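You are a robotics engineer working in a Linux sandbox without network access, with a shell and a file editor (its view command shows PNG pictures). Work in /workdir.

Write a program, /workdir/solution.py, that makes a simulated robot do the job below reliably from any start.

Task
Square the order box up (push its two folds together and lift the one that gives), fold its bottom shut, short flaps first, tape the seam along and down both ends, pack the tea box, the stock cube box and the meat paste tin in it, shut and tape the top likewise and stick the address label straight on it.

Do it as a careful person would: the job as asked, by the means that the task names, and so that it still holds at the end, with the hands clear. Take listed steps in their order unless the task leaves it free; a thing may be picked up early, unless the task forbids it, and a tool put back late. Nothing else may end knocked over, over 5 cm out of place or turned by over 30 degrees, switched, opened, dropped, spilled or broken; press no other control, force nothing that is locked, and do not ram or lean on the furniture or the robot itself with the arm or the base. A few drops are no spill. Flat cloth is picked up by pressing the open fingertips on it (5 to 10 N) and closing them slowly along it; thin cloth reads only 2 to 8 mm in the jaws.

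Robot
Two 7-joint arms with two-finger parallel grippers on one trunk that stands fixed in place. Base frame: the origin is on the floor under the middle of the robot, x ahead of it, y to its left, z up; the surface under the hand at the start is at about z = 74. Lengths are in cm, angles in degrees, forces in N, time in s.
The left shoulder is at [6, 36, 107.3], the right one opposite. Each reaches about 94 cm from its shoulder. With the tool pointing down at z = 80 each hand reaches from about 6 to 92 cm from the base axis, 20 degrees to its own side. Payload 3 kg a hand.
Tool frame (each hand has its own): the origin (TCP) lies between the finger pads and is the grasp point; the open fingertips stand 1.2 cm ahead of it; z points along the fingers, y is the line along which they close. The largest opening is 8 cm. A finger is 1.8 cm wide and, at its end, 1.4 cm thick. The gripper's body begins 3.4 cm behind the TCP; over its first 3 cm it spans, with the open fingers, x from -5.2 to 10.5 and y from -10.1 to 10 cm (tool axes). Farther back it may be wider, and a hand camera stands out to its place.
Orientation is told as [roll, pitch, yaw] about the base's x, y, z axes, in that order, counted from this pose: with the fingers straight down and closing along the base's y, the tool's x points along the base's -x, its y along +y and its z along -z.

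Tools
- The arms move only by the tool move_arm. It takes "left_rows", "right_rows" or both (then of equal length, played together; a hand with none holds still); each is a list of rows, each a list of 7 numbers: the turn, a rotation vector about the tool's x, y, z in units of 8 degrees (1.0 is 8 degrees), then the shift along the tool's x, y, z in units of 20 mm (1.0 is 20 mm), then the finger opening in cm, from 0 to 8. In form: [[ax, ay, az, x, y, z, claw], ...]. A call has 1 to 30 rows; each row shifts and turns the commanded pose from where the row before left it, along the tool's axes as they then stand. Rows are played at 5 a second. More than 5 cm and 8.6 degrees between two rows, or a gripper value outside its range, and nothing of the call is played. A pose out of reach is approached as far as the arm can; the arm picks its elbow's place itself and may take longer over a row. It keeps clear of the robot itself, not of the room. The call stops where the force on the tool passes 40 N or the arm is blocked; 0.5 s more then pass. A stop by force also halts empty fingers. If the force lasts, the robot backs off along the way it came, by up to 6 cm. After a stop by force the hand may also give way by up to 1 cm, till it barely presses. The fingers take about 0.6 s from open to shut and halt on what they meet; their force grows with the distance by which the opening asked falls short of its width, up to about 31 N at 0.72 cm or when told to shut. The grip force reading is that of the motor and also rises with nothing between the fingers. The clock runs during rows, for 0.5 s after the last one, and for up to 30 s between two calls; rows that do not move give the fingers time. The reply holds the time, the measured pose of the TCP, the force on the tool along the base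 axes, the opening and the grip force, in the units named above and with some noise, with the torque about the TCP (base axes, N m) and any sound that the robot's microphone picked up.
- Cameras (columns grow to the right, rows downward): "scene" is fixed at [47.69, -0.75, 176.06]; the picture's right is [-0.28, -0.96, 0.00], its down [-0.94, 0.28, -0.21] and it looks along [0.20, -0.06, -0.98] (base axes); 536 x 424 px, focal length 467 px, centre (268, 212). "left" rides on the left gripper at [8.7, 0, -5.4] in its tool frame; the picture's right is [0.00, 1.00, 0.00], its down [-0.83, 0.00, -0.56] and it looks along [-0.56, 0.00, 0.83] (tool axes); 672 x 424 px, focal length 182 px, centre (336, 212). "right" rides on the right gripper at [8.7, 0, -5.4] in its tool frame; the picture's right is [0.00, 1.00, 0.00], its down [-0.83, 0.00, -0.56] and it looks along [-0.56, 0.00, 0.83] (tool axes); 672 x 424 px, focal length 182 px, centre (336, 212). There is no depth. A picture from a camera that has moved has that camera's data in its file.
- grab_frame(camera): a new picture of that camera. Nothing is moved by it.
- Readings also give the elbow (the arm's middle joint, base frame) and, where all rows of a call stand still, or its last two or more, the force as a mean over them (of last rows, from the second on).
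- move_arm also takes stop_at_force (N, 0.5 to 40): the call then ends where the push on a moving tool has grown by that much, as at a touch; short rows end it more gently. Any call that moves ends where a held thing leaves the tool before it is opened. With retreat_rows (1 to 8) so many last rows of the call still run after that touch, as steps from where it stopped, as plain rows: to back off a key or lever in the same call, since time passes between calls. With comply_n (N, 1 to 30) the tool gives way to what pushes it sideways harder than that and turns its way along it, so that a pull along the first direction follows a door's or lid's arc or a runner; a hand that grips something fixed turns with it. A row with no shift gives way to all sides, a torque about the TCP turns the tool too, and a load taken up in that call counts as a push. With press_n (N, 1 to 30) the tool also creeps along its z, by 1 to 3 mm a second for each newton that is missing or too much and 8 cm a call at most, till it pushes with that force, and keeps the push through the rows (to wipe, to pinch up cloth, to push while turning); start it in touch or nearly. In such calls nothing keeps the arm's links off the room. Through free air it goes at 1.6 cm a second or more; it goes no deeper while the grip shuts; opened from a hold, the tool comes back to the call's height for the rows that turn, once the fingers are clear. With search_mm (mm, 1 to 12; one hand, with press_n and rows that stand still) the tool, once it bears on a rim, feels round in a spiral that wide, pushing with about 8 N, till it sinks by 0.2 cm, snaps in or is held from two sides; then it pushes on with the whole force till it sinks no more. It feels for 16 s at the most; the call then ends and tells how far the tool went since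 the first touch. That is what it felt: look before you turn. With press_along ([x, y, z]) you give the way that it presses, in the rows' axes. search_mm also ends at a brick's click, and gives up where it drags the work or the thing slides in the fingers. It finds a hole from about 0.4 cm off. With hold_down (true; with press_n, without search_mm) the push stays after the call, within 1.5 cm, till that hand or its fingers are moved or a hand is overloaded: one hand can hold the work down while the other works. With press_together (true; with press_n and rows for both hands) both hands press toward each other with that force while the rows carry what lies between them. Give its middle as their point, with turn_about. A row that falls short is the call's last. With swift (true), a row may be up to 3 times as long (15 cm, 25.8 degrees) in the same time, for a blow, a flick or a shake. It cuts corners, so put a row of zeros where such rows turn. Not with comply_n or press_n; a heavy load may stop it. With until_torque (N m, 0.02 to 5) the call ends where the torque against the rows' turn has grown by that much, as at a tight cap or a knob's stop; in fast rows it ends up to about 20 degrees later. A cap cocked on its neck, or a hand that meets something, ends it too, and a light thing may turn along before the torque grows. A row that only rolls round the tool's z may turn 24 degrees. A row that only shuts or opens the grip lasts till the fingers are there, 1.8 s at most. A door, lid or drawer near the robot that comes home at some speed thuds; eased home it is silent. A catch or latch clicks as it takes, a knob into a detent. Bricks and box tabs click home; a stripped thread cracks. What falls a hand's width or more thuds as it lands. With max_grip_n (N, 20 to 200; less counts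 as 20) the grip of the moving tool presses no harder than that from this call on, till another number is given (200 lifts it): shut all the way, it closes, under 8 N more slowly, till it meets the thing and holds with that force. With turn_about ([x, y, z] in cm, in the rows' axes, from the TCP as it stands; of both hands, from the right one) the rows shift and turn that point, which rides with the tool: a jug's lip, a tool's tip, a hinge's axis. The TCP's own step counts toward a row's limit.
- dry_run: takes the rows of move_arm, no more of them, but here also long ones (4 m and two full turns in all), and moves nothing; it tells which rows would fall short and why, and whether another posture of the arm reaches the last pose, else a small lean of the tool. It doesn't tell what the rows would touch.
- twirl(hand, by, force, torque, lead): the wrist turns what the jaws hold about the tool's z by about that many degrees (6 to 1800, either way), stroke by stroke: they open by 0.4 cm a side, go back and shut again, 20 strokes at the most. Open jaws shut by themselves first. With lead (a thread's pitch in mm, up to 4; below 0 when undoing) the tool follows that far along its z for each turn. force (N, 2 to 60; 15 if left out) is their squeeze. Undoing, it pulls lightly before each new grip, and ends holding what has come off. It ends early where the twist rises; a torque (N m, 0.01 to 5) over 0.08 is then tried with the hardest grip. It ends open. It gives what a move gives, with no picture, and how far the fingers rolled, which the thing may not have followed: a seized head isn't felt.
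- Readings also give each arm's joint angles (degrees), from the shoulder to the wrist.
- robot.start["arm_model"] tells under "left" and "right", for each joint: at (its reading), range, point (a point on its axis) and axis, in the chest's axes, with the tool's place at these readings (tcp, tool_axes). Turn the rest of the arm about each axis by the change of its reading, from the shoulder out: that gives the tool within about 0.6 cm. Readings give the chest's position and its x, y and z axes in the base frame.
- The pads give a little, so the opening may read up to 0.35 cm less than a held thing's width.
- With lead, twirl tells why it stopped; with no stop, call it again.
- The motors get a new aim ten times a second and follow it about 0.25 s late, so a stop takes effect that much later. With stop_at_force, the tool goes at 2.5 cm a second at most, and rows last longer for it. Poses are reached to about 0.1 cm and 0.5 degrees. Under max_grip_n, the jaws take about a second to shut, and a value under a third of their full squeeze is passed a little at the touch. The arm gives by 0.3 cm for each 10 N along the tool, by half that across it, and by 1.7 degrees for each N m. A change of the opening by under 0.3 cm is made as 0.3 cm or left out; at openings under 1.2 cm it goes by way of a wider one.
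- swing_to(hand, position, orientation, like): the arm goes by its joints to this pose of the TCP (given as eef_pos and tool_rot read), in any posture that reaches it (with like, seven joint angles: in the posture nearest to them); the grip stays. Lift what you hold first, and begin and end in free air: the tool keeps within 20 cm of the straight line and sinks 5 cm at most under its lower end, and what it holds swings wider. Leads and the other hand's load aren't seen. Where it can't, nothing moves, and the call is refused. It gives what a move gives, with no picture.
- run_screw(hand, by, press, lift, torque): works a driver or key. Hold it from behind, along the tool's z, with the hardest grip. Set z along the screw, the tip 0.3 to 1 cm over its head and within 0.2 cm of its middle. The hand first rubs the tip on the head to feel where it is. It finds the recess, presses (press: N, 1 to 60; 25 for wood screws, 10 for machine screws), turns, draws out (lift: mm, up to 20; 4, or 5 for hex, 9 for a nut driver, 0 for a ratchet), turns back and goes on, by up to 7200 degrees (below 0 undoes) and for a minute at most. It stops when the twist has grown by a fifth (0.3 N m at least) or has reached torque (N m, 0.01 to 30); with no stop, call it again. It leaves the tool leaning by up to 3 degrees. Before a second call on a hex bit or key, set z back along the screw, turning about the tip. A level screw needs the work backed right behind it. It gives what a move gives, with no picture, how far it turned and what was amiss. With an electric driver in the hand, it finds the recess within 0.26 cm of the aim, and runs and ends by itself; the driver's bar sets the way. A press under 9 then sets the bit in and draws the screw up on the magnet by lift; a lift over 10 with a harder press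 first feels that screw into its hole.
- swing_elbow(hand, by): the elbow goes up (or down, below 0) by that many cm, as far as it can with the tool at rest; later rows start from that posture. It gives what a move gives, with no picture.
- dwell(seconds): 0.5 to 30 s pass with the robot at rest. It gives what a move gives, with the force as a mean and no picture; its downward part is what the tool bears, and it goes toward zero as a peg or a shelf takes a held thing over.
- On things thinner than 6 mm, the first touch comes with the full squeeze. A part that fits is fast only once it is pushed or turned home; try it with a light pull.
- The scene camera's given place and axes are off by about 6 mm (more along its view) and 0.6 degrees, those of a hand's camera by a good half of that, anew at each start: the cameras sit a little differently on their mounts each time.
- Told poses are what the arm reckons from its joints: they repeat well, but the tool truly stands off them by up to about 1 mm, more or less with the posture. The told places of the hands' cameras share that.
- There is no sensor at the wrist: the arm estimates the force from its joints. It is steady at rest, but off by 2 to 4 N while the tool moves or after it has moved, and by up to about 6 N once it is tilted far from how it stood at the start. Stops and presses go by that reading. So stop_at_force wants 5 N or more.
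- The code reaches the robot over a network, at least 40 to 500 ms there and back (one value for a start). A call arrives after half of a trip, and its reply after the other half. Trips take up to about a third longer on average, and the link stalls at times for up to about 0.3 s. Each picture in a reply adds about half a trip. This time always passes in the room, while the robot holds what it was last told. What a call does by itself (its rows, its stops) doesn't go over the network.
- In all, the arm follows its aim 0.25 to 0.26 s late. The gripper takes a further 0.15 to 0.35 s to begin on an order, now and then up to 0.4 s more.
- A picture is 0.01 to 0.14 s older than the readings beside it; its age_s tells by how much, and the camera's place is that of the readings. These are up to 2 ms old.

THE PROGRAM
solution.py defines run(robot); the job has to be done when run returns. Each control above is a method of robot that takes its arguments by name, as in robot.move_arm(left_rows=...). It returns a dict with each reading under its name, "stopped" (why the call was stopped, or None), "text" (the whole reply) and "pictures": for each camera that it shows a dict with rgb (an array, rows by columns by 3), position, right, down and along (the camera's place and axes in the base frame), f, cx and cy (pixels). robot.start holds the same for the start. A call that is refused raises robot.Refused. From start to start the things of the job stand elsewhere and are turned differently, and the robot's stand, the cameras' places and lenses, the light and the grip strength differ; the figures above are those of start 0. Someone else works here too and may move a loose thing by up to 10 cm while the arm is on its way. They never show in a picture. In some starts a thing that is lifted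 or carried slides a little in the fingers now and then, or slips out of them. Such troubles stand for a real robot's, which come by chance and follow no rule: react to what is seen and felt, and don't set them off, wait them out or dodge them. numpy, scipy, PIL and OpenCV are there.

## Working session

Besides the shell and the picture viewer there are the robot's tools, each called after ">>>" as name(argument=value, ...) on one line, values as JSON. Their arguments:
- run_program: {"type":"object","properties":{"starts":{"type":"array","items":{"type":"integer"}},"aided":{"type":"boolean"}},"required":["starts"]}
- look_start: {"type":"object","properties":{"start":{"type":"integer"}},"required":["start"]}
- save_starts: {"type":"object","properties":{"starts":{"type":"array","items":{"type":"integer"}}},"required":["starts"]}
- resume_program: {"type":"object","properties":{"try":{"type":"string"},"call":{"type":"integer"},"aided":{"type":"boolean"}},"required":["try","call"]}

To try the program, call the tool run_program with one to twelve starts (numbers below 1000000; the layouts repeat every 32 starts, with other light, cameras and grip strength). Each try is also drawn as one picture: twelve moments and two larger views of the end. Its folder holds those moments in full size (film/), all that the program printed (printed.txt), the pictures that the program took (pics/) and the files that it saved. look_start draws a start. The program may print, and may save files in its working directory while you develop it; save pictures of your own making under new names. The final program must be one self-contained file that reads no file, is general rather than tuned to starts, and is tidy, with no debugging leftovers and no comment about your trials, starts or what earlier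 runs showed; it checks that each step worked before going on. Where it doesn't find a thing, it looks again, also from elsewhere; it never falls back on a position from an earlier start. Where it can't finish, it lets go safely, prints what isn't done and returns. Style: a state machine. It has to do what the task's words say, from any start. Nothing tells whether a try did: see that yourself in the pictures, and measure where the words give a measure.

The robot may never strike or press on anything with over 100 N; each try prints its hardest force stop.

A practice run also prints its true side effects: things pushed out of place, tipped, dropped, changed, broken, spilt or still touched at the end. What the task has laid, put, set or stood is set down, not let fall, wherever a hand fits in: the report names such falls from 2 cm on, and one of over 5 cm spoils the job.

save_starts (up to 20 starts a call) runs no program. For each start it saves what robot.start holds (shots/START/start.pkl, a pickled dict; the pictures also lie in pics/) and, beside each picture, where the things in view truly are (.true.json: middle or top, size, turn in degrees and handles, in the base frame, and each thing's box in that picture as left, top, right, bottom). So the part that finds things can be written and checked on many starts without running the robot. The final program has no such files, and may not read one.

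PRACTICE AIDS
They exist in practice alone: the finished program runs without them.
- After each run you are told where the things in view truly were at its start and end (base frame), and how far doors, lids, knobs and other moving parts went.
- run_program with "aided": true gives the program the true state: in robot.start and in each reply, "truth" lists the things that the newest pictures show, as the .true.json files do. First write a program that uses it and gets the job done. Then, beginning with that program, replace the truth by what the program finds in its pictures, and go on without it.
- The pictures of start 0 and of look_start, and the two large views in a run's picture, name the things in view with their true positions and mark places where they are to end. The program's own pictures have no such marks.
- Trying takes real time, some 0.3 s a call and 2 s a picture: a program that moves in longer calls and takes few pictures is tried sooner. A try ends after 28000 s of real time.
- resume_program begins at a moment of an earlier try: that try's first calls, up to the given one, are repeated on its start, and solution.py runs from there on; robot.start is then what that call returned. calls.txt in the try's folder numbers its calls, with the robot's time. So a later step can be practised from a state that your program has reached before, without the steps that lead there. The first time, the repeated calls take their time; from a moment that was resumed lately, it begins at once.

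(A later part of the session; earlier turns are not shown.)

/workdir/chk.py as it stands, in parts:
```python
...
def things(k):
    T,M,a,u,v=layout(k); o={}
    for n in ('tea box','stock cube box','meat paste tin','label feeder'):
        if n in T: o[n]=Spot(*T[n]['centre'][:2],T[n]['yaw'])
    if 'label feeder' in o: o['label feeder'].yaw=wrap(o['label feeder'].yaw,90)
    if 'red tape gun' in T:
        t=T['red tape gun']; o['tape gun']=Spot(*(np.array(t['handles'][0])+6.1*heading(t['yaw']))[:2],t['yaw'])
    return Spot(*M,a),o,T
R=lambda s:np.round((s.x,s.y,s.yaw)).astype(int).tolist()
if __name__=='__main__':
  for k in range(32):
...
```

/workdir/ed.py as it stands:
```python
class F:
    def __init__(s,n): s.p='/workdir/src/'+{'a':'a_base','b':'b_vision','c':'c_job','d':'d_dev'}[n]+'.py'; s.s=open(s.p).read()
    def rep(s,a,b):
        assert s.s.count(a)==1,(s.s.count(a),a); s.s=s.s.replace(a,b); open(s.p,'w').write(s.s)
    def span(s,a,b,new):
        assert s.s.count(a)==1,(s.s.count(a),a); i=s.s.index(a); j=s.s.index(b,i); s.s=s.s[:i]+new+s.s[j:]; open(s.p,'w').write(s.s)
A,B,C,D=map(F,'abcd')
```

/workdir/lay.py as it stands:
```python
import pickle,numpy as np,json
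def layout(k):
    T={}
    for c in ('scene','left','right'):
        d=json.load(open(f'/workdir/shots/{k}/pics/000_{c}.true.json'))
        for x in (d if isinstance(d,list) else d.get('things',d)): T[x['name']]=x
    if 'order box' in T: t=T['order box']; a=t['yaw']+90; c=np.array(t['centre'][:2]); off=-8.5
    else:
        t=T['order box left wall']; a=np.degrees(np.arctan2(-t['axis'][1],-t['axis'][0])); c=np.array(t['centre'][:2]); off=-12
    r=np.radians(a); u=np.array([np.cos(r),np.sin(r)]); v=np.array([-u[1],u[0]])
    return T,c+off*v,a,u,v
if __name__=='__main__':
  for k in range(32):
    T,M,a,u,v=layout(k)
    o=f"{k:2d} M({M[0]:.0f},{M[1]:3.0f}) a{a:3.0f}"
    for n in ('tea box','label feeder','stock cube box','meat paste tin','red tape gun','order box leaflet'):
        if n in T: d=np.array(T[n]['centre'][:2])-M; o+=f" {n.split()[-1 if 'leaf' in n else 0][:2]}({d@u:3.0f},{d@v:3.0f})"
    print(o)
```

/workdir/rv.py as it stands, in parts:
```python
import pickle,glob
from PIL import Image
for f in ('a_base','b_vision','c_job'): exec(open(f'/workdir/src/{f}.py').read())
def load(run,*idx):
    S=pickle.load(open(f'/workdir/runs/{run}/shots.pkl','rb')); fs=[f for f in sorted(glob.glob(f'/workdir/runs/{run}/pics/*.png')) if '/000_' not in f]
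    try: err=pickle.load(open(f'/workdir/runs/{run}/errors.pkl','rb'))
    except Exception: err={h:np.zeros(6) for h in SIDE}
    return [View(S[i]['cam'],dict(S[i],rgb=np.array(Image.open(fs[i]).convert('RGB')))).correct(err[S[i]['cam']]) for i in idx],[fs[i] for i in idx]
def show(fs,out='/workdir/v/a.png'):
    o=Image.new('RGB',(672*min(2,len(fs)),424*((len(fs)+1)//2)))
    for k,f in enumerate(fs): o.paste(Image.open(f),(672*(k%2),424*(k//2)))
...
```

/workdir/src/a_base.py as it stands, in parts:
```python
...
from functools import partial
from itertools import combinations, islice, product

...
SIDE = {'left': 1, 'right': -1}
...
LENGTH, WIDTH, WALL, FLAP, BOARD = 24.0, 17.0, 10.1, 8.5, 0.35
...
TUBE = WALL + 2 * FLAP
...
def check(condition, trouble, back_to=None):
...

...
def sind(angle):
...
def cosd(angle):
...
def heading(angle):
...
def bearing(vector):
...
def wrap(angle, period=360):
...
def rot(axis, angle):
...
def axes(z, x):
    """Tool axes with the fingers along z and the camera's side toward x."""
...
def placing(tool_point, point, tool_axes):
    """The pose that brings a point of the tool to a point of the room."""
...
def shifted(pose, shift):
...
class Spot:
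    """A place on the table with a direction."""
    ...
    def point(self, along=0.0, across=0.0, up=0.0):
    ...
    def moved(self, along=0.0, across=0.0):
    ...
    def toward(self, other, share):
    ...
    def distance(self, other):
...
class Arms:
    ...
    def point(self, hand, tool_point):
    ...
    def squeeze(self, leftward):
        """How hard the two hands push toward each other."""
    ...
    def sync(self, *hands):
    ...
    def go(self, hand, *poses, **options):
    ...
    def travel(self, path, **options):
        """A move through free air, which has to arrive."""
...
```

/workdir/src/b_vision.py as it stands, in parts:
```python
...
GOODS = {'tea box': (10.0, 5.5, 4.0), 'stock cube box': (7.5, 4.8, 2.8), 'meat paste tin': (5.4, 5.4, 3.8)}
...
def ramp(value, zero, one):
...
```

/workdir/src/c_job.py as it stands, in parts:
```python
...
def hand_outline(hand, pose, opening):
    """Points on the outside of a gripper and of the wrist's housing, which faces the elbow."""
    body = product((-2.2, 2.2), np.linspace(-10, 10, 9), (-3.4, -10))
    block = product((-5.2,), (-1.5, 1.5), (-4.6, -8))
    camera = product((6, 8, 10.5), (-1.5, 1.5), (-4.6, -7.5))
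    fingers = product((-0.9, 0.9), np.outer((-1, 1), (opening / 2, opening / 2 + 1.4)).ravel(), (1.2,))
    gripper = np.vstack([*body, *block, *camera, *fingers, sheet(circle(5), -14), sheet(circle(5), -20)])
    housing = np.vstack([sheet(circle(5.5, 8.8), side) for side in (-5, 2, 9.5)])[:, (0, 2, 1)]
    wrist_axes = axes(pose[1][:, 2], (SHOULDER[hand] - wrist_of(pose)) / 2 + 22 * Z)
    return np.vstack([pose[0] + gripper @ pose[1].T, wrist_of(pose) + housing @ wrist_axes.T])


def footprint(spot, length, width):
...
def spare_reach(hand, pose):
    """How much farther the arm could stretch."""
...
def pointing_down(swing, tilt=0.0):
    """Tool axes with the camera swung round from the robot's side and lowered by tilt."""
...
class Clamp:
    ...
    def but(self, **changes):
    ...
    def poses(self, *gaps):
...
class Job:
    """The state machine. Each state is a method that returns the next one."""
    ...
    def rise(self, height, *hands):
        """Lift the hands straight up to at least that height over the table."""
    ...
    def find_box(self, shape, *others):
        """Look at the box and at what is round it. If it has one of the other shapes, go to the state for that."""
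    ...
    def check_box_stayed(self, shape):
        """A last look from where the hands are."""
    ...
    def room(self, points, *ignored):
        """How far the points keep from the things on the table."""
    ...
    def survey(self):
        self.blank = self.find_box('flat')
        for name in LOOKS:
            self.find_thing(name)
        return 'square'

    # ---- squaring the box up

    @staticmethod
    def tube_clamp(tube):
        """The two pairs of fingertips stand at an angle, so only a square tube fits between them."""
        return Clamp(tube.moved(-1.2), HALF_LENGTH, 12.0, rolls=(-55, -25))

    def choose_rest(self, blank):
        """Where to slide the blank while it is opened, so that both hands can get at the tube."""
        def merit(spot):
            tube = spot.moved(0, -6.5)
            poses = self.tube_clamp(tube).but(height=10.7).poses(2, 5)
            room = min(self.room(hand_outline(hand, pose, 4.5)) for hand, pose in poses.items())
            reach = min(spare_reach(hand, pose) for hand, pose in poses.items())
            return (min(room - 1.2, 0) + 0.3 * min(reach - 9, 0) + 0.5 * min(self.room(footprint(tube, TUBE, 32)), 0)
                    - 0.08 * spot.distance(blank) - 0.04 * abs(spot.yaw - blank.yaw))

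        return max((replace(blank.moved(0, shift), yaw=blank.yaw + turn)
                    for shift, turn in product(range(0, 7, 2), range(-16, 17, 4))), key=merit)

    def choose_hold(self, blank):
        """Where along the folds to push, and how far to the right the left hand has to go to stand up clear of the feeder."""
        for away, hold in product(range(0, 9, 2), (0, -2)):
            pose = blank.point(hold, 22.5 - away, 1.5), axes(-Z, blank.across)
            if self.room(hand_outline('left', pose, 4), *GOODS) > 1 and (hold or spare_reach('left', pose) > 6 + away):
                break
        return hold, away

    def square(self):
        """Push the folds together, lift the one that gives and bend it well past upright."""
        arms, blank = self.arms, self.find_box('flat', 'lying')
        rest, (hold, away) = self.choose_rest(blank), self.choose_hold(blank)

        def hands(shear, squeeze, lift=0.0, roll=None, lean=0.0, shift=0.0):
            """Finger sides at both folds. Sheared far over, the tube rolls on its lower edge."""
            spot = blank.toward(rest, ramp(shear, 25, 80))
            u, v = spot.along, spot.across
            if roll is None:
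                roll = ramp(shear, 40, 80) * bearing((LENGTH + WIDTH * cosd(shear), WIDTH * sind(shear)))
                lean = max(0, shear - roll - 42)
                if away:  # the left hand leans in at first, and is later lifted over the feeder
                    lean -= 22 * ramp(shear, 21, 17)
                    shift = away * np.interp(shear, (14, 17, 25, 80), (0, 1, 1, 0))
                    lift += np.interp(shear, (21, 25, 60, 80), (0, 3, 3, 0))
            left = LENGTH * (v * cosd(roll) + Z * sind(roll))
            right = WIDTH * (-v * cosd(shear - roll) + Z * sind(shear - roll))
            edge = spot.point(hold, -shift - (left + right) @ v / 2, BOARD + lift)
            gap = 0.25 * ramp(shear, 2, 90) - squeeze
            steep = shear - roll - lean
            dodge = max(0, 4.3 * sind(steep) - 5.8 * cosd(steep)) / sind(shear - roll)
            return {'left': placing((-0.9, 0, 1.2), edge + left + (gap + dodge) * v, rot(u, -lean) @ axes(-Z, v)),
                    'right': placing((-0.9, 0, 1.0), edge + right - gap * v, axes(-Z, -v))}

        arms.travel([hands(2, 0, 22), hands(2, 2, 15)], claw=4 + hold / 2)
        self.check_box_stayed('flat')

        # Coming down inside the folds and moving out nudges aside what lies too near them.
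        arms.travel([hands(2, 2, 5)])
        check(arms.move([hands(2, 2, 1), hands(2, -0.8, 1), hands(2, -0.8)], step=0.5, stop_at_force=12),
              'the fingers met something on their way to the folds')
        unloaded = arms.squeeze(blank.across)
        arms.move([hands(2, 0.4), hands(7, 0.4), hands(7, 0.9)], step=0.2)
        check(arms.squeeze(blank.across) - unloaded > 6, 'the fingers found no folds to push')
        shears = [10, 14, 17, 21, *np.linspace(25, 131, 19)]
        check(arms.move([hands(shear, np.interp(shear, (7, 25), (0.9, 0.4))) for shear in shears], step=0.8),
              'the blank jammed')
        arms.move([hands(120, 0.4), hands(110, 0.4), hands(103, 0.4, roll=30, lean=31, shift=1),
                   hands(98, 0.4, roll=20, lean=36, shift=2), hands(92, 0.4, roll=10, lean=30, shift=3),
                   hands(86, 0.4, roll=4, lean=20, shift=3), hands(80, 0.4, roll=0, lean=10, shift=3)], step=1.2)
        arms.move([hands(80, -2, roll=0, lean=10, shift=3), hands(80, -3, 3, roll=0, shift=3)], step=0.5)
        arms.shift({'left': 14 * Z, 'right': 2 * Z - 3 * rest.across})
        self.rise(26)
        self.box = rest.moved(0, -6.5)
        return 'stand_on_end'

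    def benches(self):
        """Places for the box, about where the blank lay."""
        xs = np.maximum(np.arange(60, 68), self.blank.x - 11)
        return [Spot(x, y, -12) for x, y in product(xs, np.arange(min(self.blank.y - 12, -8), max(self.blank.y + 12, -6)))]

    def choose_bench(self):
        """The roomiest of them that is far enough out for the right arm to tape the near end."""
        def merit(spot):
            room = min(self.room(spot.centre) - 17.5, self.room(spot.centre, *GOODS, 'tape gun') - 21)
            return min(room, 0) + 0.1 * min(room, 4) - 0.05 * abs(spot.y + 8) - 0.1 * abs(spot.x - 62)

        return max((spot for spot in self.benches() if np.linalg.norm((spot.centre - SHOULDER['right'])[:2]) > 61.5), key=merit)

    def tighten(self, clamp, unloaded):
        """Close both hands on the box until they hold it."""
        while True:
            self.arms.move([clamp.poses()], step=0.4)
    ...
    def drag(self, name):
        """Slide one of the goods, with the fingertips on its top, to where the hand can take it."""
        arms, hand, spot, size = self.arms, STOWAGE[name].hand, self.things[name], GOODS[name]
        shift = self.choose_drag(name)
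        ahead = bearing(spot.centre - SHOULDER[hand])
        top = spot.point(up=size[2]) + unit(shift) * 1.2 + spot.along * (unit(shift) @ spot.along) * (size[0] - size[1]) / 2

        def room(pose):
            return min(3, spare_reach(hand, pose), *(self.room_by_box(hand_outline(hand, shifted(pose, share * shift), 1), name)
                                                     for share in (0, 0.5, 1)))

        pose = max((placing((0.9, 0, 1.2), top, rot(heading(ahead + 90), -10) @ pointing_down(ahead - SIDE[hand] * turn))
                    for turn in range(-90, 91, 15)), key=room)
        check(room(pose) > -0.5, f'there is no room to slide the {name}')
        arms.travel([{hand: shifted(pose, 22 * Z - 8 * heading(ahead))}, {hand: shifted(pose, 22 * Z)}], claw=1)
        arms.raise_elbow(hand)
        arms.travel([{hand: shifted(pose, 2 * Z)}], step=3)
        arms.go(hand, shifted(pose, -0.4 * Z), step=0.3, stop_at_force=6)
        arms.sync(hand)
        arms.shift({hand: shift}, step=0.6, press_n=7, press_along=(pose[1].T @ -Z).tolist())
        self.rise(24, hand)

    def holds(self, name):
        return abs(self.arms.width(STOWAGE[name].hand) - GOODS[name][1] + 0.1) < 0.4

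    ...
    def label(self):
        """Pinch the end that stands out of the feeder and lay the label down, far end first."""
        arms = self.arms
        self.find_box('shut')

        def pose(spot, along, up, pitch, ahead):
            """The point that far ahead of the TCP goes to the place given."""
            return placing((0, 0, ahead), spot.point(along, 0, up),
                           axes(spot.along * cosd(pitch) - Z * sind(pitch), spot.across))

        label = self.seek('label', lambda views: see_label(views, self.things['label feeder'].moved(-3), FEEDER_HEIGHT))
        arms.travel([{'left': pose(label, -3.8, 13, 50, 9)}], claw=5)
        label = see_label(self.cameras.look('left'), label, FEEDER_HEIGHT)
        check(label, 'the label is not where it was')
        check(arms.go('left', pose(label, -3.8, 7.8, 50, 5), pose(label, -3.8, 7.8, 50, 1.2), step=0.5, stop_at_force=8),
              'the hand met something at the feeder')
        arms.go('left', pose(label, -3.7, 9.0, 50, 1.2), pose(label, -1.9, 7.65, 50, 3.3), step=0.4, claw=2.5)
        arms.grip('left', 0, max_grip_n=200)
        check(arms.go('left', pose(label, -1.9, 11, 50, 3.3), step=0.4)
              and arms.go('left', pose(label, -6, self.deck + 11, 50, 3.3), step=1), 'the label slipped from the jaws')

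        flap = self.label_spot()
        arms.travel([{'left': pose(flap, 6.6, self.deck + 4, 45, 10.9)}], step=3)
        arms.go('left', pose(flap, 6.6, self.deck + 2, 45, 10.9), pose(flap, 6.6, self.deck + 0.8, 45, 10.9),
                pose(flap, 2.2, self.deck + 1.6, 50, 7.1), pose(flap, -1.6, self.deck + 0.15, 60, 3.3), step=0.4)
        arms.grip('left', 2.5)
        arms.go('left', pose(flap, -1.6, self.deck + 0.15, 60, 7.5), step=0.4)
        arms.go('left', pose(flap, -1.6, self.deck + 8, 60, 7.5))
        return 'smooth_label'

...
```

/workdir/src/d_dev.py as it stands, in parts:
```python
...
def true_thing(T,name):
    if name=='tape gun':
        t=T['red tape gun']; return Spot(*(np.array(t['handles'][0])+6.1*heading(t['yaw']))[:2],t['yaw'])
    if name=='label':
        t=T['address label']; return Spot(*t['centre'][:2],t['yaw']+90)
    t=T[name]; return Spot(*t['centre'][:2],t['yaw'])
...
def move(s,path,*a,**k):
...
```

View /workdir/v/a.png

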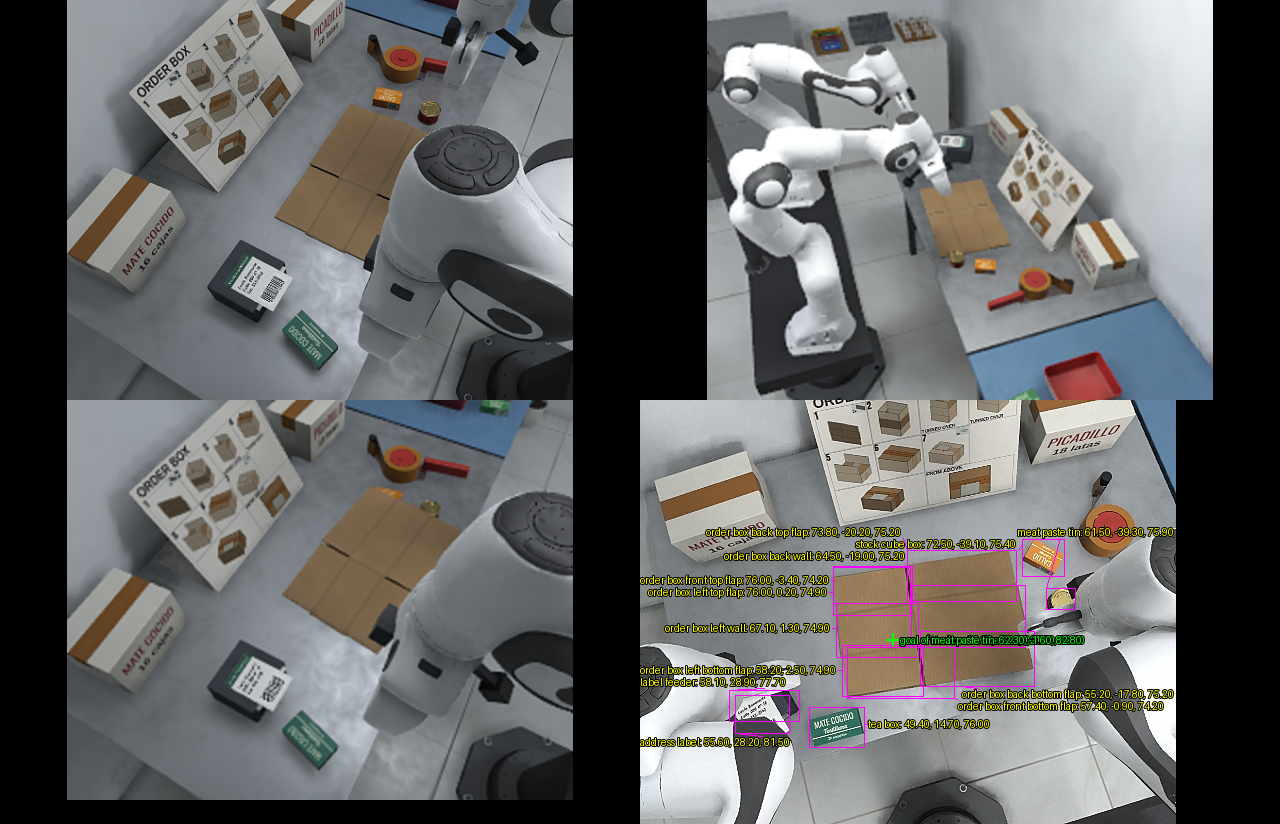

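```bash
cd /workdir; cp src/c_job.py v/c_job_085.py; python - <<'E'
from ed import *
C.rep("body = product((-2.2, 2.2), np.linspace(-10, 10, 9), (-3.4, -10))","body = product((-2.2, 2.2), np.linspace(-10, 10, 9), (-3.4, -10, -12.5, -15))")
C.span("    def choose_rest(self, blank):","    def benches(self):",'''    @staticmethod
    def at_folds(blank, rest, shear, squeeze, lift=0.0, roll=None, lean=0.0, shift=0.0):
        """Finger sides at both folds. As the tube opens it slides to rest; sheared far over, it rolls on its edge."""
        spot = blank.toward(rest, ramp(shear, 25, 80))
        u, v = spot.along, spot.across
        if roll is None:
            roll = ramp(shear, 40, 80) * bearing((LENGTH + WIDTH * cosd(shear), WIDTH * sind(shear)))
            lean = max(0, shear - roll - 42)
        left = LENGTH * (v * cosd(roll) + Z * sind(roll))
        right = WIDTH * (-v * cosd(shear - roll) + Z * sind(shear - roll))
        edge = spot.point(0, -shift - (left + right) @ v / 2, BOARD + lift)
        gap = 0.25 * ramp(shear, 2, 90) - squeeze
        steep = shear - roll - lean
        dodge = max(0, 4.3 * sind(steep) - 5.8 * cosd(steep)) / sind(shear - roll)
        return {'left': placing((-0.9, 0, 1.2), edge + left + (gap + dodge) * v, rot(u, -lean) @ axes(-Z, v)),
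                'right': placing((-0.9, 0, 1.0), edge + right - gap * v, axes(-Z, -v))}

    def plan_squaring(self, blank):
        """Where to open the blank and where to leave the tube, so that both hands have room and reach."""
        def merit(plan):
            start, rest = plan
            tube = rest.moved(0, -6.5)
            clamping = self.tube_clamp(tube).but(height=10.7).poses(2, 5)
            opening = [self.at_folds(start, rest, shear, squeeze) for shear, squeeze in ((2, -0.8), (30, 0), (50, 0))]
            rooms = [min(self.room(hand_outline(hand, pose, 4.5)) for hand, pose in clamping.items()),
                     min(self.room(hand_outline('left', poses['left'], 4), *GOODS) for poses in opening)]
            reach = min(spare_reach(hand, poses[hand]) for hand, poses in product(SIDE, (clamping, opening[0])))
            return (sum(min(room - 1.2, 0) for room in rooms) + 0.3 * min(reach - 9, 0)
                    + 0.5 * min(self.room(footprint(tube, TUBE, 32)), 0) - 0.4 * (start is not blank)
                    - 0.03 * start.distance(blank) - 0.08 * rest.distance(start) - 0.04 * abs(rest.yaw - start.yaw))

        def is_free(spot):
            near_edge = [spot.point(-TUBE / 2, across, 1) for across in range(-20, 21, 2)]
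            return spot.x > 56 and self.room(near_edge) > -0.5

        starts = [blank, *takewhile(is_free, (blank.moved(-back) for back in range(2, 17, 2)))]
        return max(((start, replace(start.moved(0, shift), yaw=start.yaw + turn))
                    for start, shift, turn in product(starts, range(0, 7, 2), range(-16, 17, 4))), key=merit)

    def slide(self, hand, touch, shift):
        """Put the fingertips down on a thing and draw it along the table."""
        arms = self.arms
        arms.travel([{hand: shifted(touch, 2 * Z)}], step=3)
        arms.go(hand, shifted(touch, -0.4 * Z), step=0.3, stop_at_force=6)
        arms.sync(hand)
        arms.shift({hand: shift}, step=0.6, press_n=7, press_along=(touch[1].T @ -Z).tolist())
        self.rise(24, hand)

    def square(self):
        """Push the folds together, lift the one that gives and bend it well past upright."""
        arms, blank = self.arms, self.find_box('flat', 'lying')
        start, rest = self.plan_squaring(blank)
        if start is not blank:
            hand = 'left' if blank.y > 0 else 'right'
            touch = placing((0, 0, 1.2), blank.point(up=2 * BOARD), pointing_down(blank.yaw))
            arms.travel([{hand: shifted(touch, 20 * Z)}], claw=8)
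            self.slide(hand, touch, start.centre - blank.centre)
            return 'square'
        hands = partial(self.at_folds, blank, rest)
        arms.travel([hands(2, 0, 22), hands(2, 2, 15)], claw=4)
        self.check_box_stayed('flat')

        # Coming down inside the folds and moving out nudges aside what lies too near them.
        arms.travel([hands(2, 2, 5)])
        check(arms.move([hands(2, 2, 1), hands(2, -0.8, 1), hands(2, -0.8)], step=0.5, stop_at_force=12),
              'the fingers met something on their way to the folds')
        unloaded = arms.squeeze(blank.across)
        arms.move([hands(2, 0.4), hands(7, 0.4), hands(7, 0.9)], step=0.2)
        check(arms.squeeze(blank.across) - unloaded > 6, 'the fingers found no folds to push')
        shears = [10, 14, 17, 21, *np.linspace(25, 131, 19)]
        check(arms.move([hands(shear, np.interp(shear, (7, 25), (0.9, 0.4))) for shear in shears], step=0.8),
              'the blank jammed')
        arms.move([hands(120, 0.4), hands(110, 0.4), hands(103, 0.4, roll=30, lean=31, shift=1),
                   hands(98, 0.4, roll=20, lean=36, shift=2), hands(92, 0.4, roll=10, lean=30, shift=3),
                   hands(86, 0.4, roll=4, lean=20, shift=3), hands(80, 0.4, roll=0, lean=10, shift=3)], step=1.2)
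        arms.move([hands(80, -2, roll=0, lean=10, shift=3), hands(80, -3, 3, roll=0, shift=3)], step=0.5)
        arms.shift({'left': 14 * Z, 'right': 2 * Z - 3 * rest.across})
        self.rise(26)
        self.box = rest.moved(0, -6.5)
        return 'stand_on_end'

''')
C.span("        arms.travel([{hand: shifted(pose, 2 * Z)}], step=3)\n        arms.go(hand, shifted(pose, -0.4","    def holds(self, name)","        self.slide(hand, pose, shift)\n\n")
A.rep("import combinations, islice, product","import combinations, islice, product, takewhile")
E
cat > t1.py <<'E'
exec(open('chk.py').read().split("if __name__")[0])
for k in range(32):
    b,th,T=things(k); j=Job.__new__(Job); j.things=th; j.upright=False; j.blank=b; j.bumps=Counter(); t0=time.time()
    if 'label feeder' not in th:
        t=T['address label']; a=wrap(t['yaw']+90,180); th['label feeder']=Spot(*(np.array(t['centre'])+2.6*heading(a))[:2],a)
    s,rest=j.plan_squaring(b); t=time.time()-t0
    s2,_=j.plan_squaring(s)
    tube=rest.moved(0,-6.5); P=j.tube_clamp(tube).but(height=10.7).poses(2,5)
    O=[j.at_folds(s,rest,a,q) for a,q in ((2,-.8),(30,0),(50,0))]
    print(k,R(b),f"back{s.distance(b):.0f}+{s2.distance(s):.0f} sh{rest.distance(s):.0f} t{rest.yaw-s.yaw:.0f} open{min(j.room(hand_outline('left',p['left'],4),*GOODS) for p in O):.1f} clamp{[round(j.room(hand_outline(h,P[h],4.5)),1) for h in SIDE]} reach{min(spare_reach(h,p[h]) for h in SIDE for p in (P,O[0])):.0f} {t:.1f}s".replace('np.float64',''))
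E
python t1.py
```

```text
0 [66, -11, -7] back0+0 sh0 t0 open4.0 clamp[(1.7), (2.0)] reach11 0.3s
1 [73, -5, -3] back2+0 sh0 t4 open1.1 clamp[(2.4), (2.1)] reach10 1.4s
2 [68, -4, 12] back0+0 sh0 t-4 open3.5 clamp[(3.8), (3.0)] reach10 1.0s
3 [60, -14, 6] back0+0 sh6 t0 open8.6 clamp[(1.8), (2.0)] reach18 0.3s
4 [62, -17, 13] back0+0 sh2 t-4 open4.0 clamp[(1.8), (2.1)] reach11 0.3s
5 [72, -5, 9] back14+0 sh0 t0 open2.9 clamp[(11.7), (3.6)] reach17 1.2s
6 [63, 1, -4] back0+0 sh0 t4 open3.6 clamp[(8.1), (3.0)] reach18 0.6s
7 [71, -17, 7] back0+0 sh0 t-8 open5.7 clamp[(1.4), (2.7)] reach8 0.3s
8 [74, -19, 0] back10+0 sh0 t0 open7.3 clamp[(2.8), (3.5)] reach12 1.2s
9 [69, -2, 3] back6+0 sh0 t0 open7.1 clamp[(4.1), (1.9)] reach18 1.1s
10 [64, -9, 0] back4+0 sh0 t0 open2.5 clamp[(3.9), (2.0)] reach20 0.6s
11 [63, -12, -1] back0+0 sh2 t-4 open2.6 clamp[(3.2), (1.8)] reach15 0.5s
12 [57, -21, 5] back0+0 sh0 t0 open5.6 clamp[(3.8), (2.7)] reach15 0.1s
13 [68, 1, 0] back6+0 sh0 t0 open4.5 clamp[(7.3), (2.0)] reach20 1.0s
14 [66, 5, -2] back4+0 sh0 t0 open2.2 clamp[(3.8), (4.1)] reach20 0.7s
15 [74, -4, 0] back4+0 sh0 t0 open2.5 clamp[(5.7), (2.9)] reach12 1.3s
16 [73, -22, 15] back4+0 sh0 t-16 open8.4 clamp[(5.7), (1.2)] reach8 0.6s
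17 [61, -22, -4] back0+0 sh2 t0 open7.3 clamp[(3.8), (3.5)] reach11 0.5s
18 [68, -11, 5] back0+0 sh0 t0 open12.6 clamp[(1.7), (2.8)] reach10 1.1s
19 [74, -9, 0] back4+0 sh0 t0 open2.5 clamp[(5.7), (2.8)] reach11 1.3s
20 [68, -20, 10] back0+0 sh0 t-8 open7.6 clamp[(2.9), (1.8)] reach9 0.4s
21 [68, -4, 0] back10+0 sh0 t0 open7.3 clamp[(9.3), (1.9)] reach23 1.1s
22 [66, -9, 6] back0+0 sh0 t0 open1.6 clamp[(5.2), (1.8)] reach12 0.8s
23 [67, -20, 7] back8+0 sh0 t0 open2.7 clamp[(3.6), (1.9)] reach12 0.9s
24 [62, -3, 12] back0+0 sh0 t0 open4.0 clamp[(4.9), (1.8)] reach12 0.6s
25 [64, -14, 0] back4+0 sh0 t0 open2.5 clamp[(4.8), (1.8)] reach18 0.6s
26 [64, -4, 0] back4+0 sh0 t0 open2.5 clamp[(1.3), (3.2)] reach22 0.6s
27 [66, -10, 18] back0+0 sh0 t-12 open6.9 clamp[(7.8), (2.0)] reach11 0.8s
28 [68, -12, -11] back6+0 sh0 t0 open2.5 clamp[(4.7), (2.0)] reach13 0.9s
29 [72, -11, 0] back12+0 sh2 t0 open-0.0 clamp[(2.8), (4.3)] reach19 1.2s
30 [60, -9, -14] back0+0 sh0 t0 open1.7 clamp[(5.3), (2.0)] reach14 0.4s
31 [64, 2, 6] back8+0 sh0 t0 open2.2 clamp[(4.0), (3.0)] reach23 0.8s
```

```bash
cd /workdir; cat > t2.py <<'E'
exec(open('chk.py').read().split("if __name__")[0])
b,th,T=things(29); j=Job.__new__(Job); j.things=th; print({n:R(s) for n,s in th.items()},b)
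for back in (10,12,14,15,16):
  s=b.moved(-back)
  for sh,t in ((0,0),(2,0),(2,4),(2,-4),(4,0),(4,8)):
    rest=replace(s.moved(0,sh),yaw=s.yaw+t); tube=rest.moved(0,-6.5); P=j.tube_clamp(tube).but(height=10.7).poses(2,5)
    O=[j.at_folds(s,rest,a,q) for a,q in ((2,-.8),(30,0),(50,0))]
    print(back,sh,t,[round(float(j.room(hand_outline('left',p['left'],4),*GOODS)),1) for p in O],[round(float(j.room(hand_outline(h,P[h],4.5))),1) for h in SIDE],round(j.room(footprint(tube,TUBE,32)),1))
E
python t2.py
```

```text
{'tea box': [58, 23, 95], 'stock cube box': [74, -36, -1], 'meat paste tin': [65, -34, 1], 'label feeder': [71, 21, 17], 'tape gun': [75, -56, 9]} Spot(x=np.float64(71.6), y=np.float64(-10.7), yaw=0.0, fallen=False)
10 0 0 [-0.9, -1.1, 0.0] [2.1, 5.3] 0.2
10 2 0 [-0.9, -1.2, 0.0] [1.6, 3.7] 0.4
10 2 4 [-0.9, -1.0, 0.0] [2.9, 3.3] 0.3
10 2 -4 [-0.9, -1.3, 0.0] [0.5, 4.4] -0.2
10 4 0 [-0.9, -1.2, 0.0] [0.8, 2.7] 2.2
10 4 8 [-0.9, -0.8, 0.4] [3.3, 2.0] 2.4
12 0 0 [-0.0, 0.8, 1.1] [3.4, 5.7] -1.7
12 2 0 [-0.0, 0.8, 0.9] [2.8, 4.3] 0.2
12 2 4 [-0.0, 0.9, 1.6] [4.1, 3.6] 0.7
12 2 -4 [-0.0, 0.6, 0.0] [1.5, 5.2] -0.2
12 4 0 [-0.0, 0.7, 0.6] [2.2, 3.4] 2.2
12 4 8 [-0.0, 1.0, 0.4] [3.6, 2.0] 2.5
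14 0 0 [-0.3, 1.4, 2.5] [4.1, 6.4] -1.7
14 2 0 [-0.3, 1.3, 1.6] [4.1, 5.1] 0.2
14 2 4 [-0.3, 1.2, 1.3] [4.4, 4.1] 0.7
14 2 -4 [-0.3, 1.4, 1.9] [2.8, 6.6] -0.1
14 4 0 [-0.3, 1.1, 0.8] [3.3, 4.4] 2.2
14 4 8 [-0.3, 0.9, 1.0] [4.5, 2.4] 3.1
15 0 0 [0.4, 1.5, 2.6] [4.4, 6.9] -0.7
15 2 0 [0.4, 1.3, 1.7] [4.1, 5.8] 0.2
15 2 4 [0.4, 1.4, 1.8] [4.8, 4.4] 0.7
15 2 -4 [0.4, 1.3, 1.9] [3.7, 7.4] 0.5
15 4 0 [0.4, 1.2, 0.9] [3.4, 5.2] 2.2
15 4 8 [0.4, 1.3, 1.6] [4.9, 3.1] 3.3
16 0 0 [0.9, 2.1, 3.0] [4.9, 7.5] 0.3
16 2 0 [0.9, 2.0, 2.2] [4.5, 6.5] 0.4
16 2 4 [0.9, 2.1, 2.6] [5.1, 4.9] 0.8
16 2 -4 [0.9, 1.9, 2.1] [4.0, 8.3] -0.5
16 4 0 [0.9, 1.9, 1.7] [3.8, 6.0] 2.3
16 4 8 [0.9, 2.1, 1.3] [5.6, 3.3] 3.4
```

```bash
cd /workdir; python - <<'E'
from ed import *
C.rep("return spot.x > 56 and","return spot.x > 54 and")
E
python t1.py | grep -v "back0"; grep -n "TAPE\|SETBACK\|^==" runs/085_start50/log.txt | tr '\n' ';' | cut -c1-1500; echo; grep -n "LABEL\|SETBACK\|^== .*label" runs/085_start34/log.txt | cut -c1-200
```

```text
1 [73, -5, -3] back2+0 sh0 t4 open1.1 clamp[(2.4), (2.1)] reach10 1.4s
5 [72, -5, 9] back14+0 sh0 t0 open2.9 clamp[(11.7), (3.6)] reach17 1.4s
8 [74, -19, 0] back10+0 sh0 t0 open7.3 clamp[(2.8), (3.5)] reach12 1.2s
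9 [69, -2, 3] back6+0 sh0 t0 open7.1 clamp[(4.1), (1.9)] reach18 1.2s
10 [64, -9, 0] back4+0 sh0 t0 open2.5 clamp[(3.9), (2.0)] reach20 0.7s
13 [68, 1, 0] back6+0 sh0 t0 open4.5 clamp[(7.3), (2.0)] reach20 1.1s
14 [66, 5, -2] back4+0 sh0 t0 open2.2 clamp[(3.8), (4.1)] reach20 0.8s
15 [74, -4, 0] back4+0 sh0 t0 open2.5 clamp[(5.7), (2.9)] reach12 1.4s
16 [73, -22, 15] back4+0 sh0 t-16 open8.4 clamp[(5.7), (1.2)] reach8 0.6s
19 [74, -9, 0] back4+0 sh0 t0 open2.5 clamp[(5.7), (2.8)] reach11 1.2s
21 [68, -4, 0] back10+0 sh0 t0 open7.3 clamp[(9.3), (1.9)] reach23 1.2s
23 [67, -20, 7] back8+0 sh0 t0 open2.7 clamp[(3.6), (1.9)] reach12 1.1s
25 [64, -14, 0] back4+0 sh0 t0 open2.5 clamp[(4.8), (1.8)] reach18 0.8s
26 [64, -4, 0] back4+0 sh0 t0 open2.5 clamp[(1.3), (3.2)] reach22 0.7s
28 [68, -12, -11] back6+0 sh0 t0 open2.5 clamp[(4.7), (2.0)] reach13 1.1s
29 [72, -11, 0] back16+0 sh0 t0 open0.9 clamp[(4.9), (7.5)] reach23 1.4s
31 [64, 2, 6] back8+0 sh0 t0 open2.2 clamp[(4.0), (3.0)] reach23 0.9s
1:== calibrate call 0 t0;9:== survey call 18 t18;22:== square call 36 t34;37:== stand_on_end call 51 t76;52:== fold_short_flaps call 65 t110;68:== fold_long_flaps call 80 t144;88:== tape call 99 t189;147:== inspect_tape call 158 t316;151:   TAPE p45 True;152:== turn_upright call 163 t320;172:== pack call 182 t369;188:SETBACK stopped in row 14 (right hand): the held thing left the tool; the commanded pose is now the measured one;192:== pack call 201 t399;214:== pack call 223 t444;236:== pack call 245 t487;258:== fold_short_flaps call 267 t531;283:== fold_long_flaps call 291 t580;317:== tape call 324 t651;378:== inspect_tape call 385 t780;382:   TAPE p89 False;438:SETBACK the seam needed another strip of tape;442:== inspect_tape call 448 t910;447:   TAPE p96 False;503:SETBACK the seam needed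 another strip of tape;507:== inspect_tape call 512 t1042;511:   TAPE p103 False;567:SETBACK the seam needed another strip of tape;571:== inspect_tape call 575 t1170;576:   TAPE p110 False;631:SETBACK the seam needed another strip of tape;635:== inspect_tape call 638 t1301;641:   TAPE p117 True;642:== label call 645 t1315;661:== smooth_label call 664 t1358;

372:== label call 380 t832
377:   LABEL p92 [80.2,27.3,-14.1] [1.0,1.0] err[-0.1,-0.1,-0.1] ([80.3, 27.4, 81.5], -104.0, 0)
379:   LABEL p94 [80.3,27.4,-14.5] [0.98] err[-0.0,0.0,-0.5] ([80.3, 27.4, 81.5], -104.0, 0)
390:== smooth_label call 398 t878
394:   LABEL p97 None [0.0,0.0]  ([81.7, 26.9, 81.5], -105.0, 0)
395:SETBACK the label is not on the box
399:== label call 406 t888
404:   LABEL p101 [81.7,26.9,-14.6] [1.0,1.0] err[-0.0,-0.0,0.4] ([81.7, 26.9, 81.5], -105.0, 0)
406:   LABEL p103 [81.7,26.9,-14.8] [1.0] err[0.0,0.1,0.2] ([81.7, 26.9, 81.5], -105.0, 0)
417:== smooth_label call 424 t929
421:   LABEL p106 [63.5,-4.6,-12.7] [1.0,1.0] err[-0.1,-0.0,0.3] ([63.6, -4.6, 84.5], -103.0, 0)
457:   LABEL p110 [64.4,-4.7,-13.6] [1.0,1.0] err[-0.1,0.1,0.4] ([64.4, -4.8, 84.5], -104.0, 0)
```

```bash
cd /workdir; sed -n '378,398p' runs/085_start34/log.txt | cut -c1-170; sed -n '407,416p' runs/085_start34/log.txt | cut -c1-170; sed -n '338,377p' runs/085_start50/log.txt | cut -c1-170; python - <<'E'
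exec(open('/workdir/rv.py').read())
V,fs=load('085_start50',89,90,117,118); show(fs)
E
```

```text
387 t846 l[70.9,29.7,20.0] F[0,1,0] w4.99  
   LABEL p94 [80.3,27.4,-14.5] [0.98] err[-0.0,0.0,-0.5] ([80.3, 27.4, 81.5], -104.0, 0)
389 t853 l[76.0,28.6,8.8] F[0,0,1] w4.99  
390 t855 l[76.5,28.5,10.3] F[0,1,-1] w2.61  
391 t857 l[76.5,28.5,10.3] F[0,1,-2] w0.00 g26  
392 t860 l[76.5,28.4,13.6] F[0,-1,-2] w0.00 g26  
393 t863 l[72.5,29.4,24.2] F[2,1,-2] w0.00 g26  
394 t866 l[62.3,-4.2,22.5] F[2,3,-1] w0.00 g26  
395 t872 l[60.3,-3.8,13.9] F[1,0,1] w0.00 g25  
396 t874 l[60.3,-3.8,13.9] F[1,0,1] w2.50  
397 t877 l[58.3,-3.3,17.5] F[1,0,-2] w2.50  
398 t878 l[58.2,-3.4,25.3] F[0,-2,-1] w2.50  
== smooth_label call 398 t878
399 t882 l[49.1,13.4,38.9] F[0,0,-1] w8.00 r[49.0,-30.7,38.9] F[0,-2,1] w8.00  
   things tape[0.99,0.98]err[0.1,-0.3,0.4] label[1.0,0.66]err[0.0,0.4,-89.5]
   BOX p95 shut -> shut[62.5,-8.8,-12.5] [0.88,0.93] err[0.2,0.1,-0.9] bbf90 btf90 fbf90 ftf90 lbf90 ltf100 lw89 rbf90 rtf90 ([60.8, -17.4, 79.2], 168.0, 90)
   LABEL p97 None [0.0,0.0]  ([81.7, 26.9, 81.5], -105.0, 0)
SETBACK the label is not on the box
404 t886 l[49.1,13.4,39.0] F[0,0,-2] w8.00  
405 t887 r[49.0,-30.7,39.0] F[0,-2,1] w8.00  
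406 t888 l[49.1,13.4,39.0] F[0,0,-1] w8.00 r[49.0,-30.7,39.0] F[0,-2,1] w8.00  
415 t904 l[77.3,28.1,8.7] F[1,0,1] w4.99  
416 t906 l[77.8,28.1,10.3] F[0,-1,-2] w2.50  
417 t908 l[77.8,28.1,10.2] F[0,-1,-1] w0.04 g35  
418 t911 l[77.8,28.1,13.6] F[1,0,-2] w0.04 g35  
419 t914 l[73.8,29.1,24.2] F[1,0,-2] w0.04 g35  
420 t917 l[62.3,-4.3,22.4] F[0,1,0] w0.04 g35  
421 t923 l[60.2,-3.7,13.7] F[1,-1,-1] w0.04 g35  
422 t925 l[60.1,-3.8,13.8] F[1,-1,-1] w2.54  
423 t928 l[58.1,-3.3,17.3] F[1,0,-1] w2.54  
424 t929 l[58.1,-3.3,25.2] F[1,0,0] w2.54  
346 t694 l[52.3,-6.3,12.2] F[0,1,13] w7.84  
347 t695 l[52.4,-6.3,12.0] F[0,1,14] w7.78  
348 t696 l[52.4,-6.3,11.8] F[-1,1,14] w7.78  
349 t697 l[52.4,-6.3,11.8] F[-2,1,17] w7.78  
350 t698 l[52.3,-6.3,11.8] F[-2,2,20] w7.78  
351 t699 l[52.4,-6.3,11.8] F[-3,3,21] w7.78  
352 t701 r[76.2,-11.2,22.3] F[0,0,-4] w2.21 g23 L[-3,3,21]  
353 t706 r[74.0,-10.8,24.7] F[4,-1,-4] w2.49 g23 L[-6,4,20]  heard: rip, snap, rip
354 t710 r[73.9,-10.7,28.3] F[3,1,-3] w2.27 g23 L[-4,4,21]  heard: rip, rip
355 t714 r[71.8,-10.2,30.6] F[0,-1,-5] w2.21 g23 L[-3,3,20]  heard: rip
356 t715 r[71.7,-10.2,30.3] F[0,-1,-4] w2.21 g23 L[-3,3,20]  
357 t716 r[71.8,-10.3,30.0] F[0,1,-3] w2.21 g24 L[-3,4,20]  
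358 t717 r[71.7,-10.2,29.9] F[1,2,-2] w2.21 g23 L[-3,3,20]  
359 t718 r[71.7,-10.2,29.7] F[0,2,0] w2.21 g23 L[-2,3,20]  
360 t718 r[71.7,-10.1,29.7] F[0,2,5] w2.21 g23 L[-2,3,19]  
361 t721 r[66.3,-9.0,29.6] F[2,-1,5] w2.21 g23 L[-1,3,19]  heard: rip
362 t724 l[57.2,17.3,19.0] F[0,0,0] w7.95  
363 t729 l[64.2,-0.4,13.1] F[1,-1,1] w5.99  
364 t730 l[64.2,-0.4,11.9] F[1,0,5] w5.99  
365 t731 l[64.3,-0.4,11.9] F[0,1,14] w5.99  
366 t732 l[64.3,-0.5,11.9] F[0,1,16] w5.99  
367 t733 l[64.3,-0.4,11.9] F[0,1,19] w5.99  
368 t739 r[48.6,-5.4,29.5] F[1,0,7] w2.21 g23 L[1,0,18]  heard: rip, rip, rip, rip
369 t742 r[32.4,-2.1,18.1] F[0,0,2] w2.21 g23 L[1,0,21]  heard: rip
370 t745 r[30.6,-1.7,16.5] F[-1,0,-2] w2.21 g23 L[1,0,19]  
371 t747 r[30.8,-1.8,16.4] F[-6,1,-2] w2.21 g23 L[1,0,18]  heard: rip
372 t750 r[31.3,-1.8,11.4] F[-7,2,-3] w2.24 g23 L[1,0,18]  heard: rip, snap, rip
373 t753 r[37.6,-3.1,19.2] F[-1,2,-4] w2.27 g23 L[1,0,18]  
374 t754 r[38.9,-3.3,20.1] F[-1,1,-4] w2.27 g23 L[1,0,18]  
375 t755 r[39.7,-3.5,20.8] F[-7,1,0] w2.27 g23 L[0,0,18]  
376 t756 r[40.8,-3.7,21.3] F[-8,2,1] w2.30 g24 L[0,0,17]  
377 t758 r[36.2,-2.9,21.1] F[0,0,-5] w2.30 g23 L[0,0,18]  
378 t761 r[38.0,-27.7,28.7] F[0,0,-4] w2.21 g23 L[1,-1,18]  heard: snap
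379 t768 r[71.3,-55.0,22.3] F[1,0,-4] w2.21 g23 L[0,0,19]  
380 t770 r[73.2,-57.9,21.2] F[0,0,-4] w2.21 g23 L[1,-1,19]  
381 t773 r[73.2,-57.6,4.4] F[1,0,-2] w2.21 g24 L[1,-1,20]  
382 t775 r[73.2,-57.6,3.0] F[0,-1,2] w2.21 g23 L[1,-1,19]  
383 t777 r[73.2,-57.6,2.9] F[0,1,0] w5.01 L[1,-1,19]  
384 t778 r[73.2,-57.6,23.8] F[1,0,0] w5.01 L[1,-1,19]  
385 t780 l[64.2,-0.4,21.9] F[1,0,1] w5.99  
```

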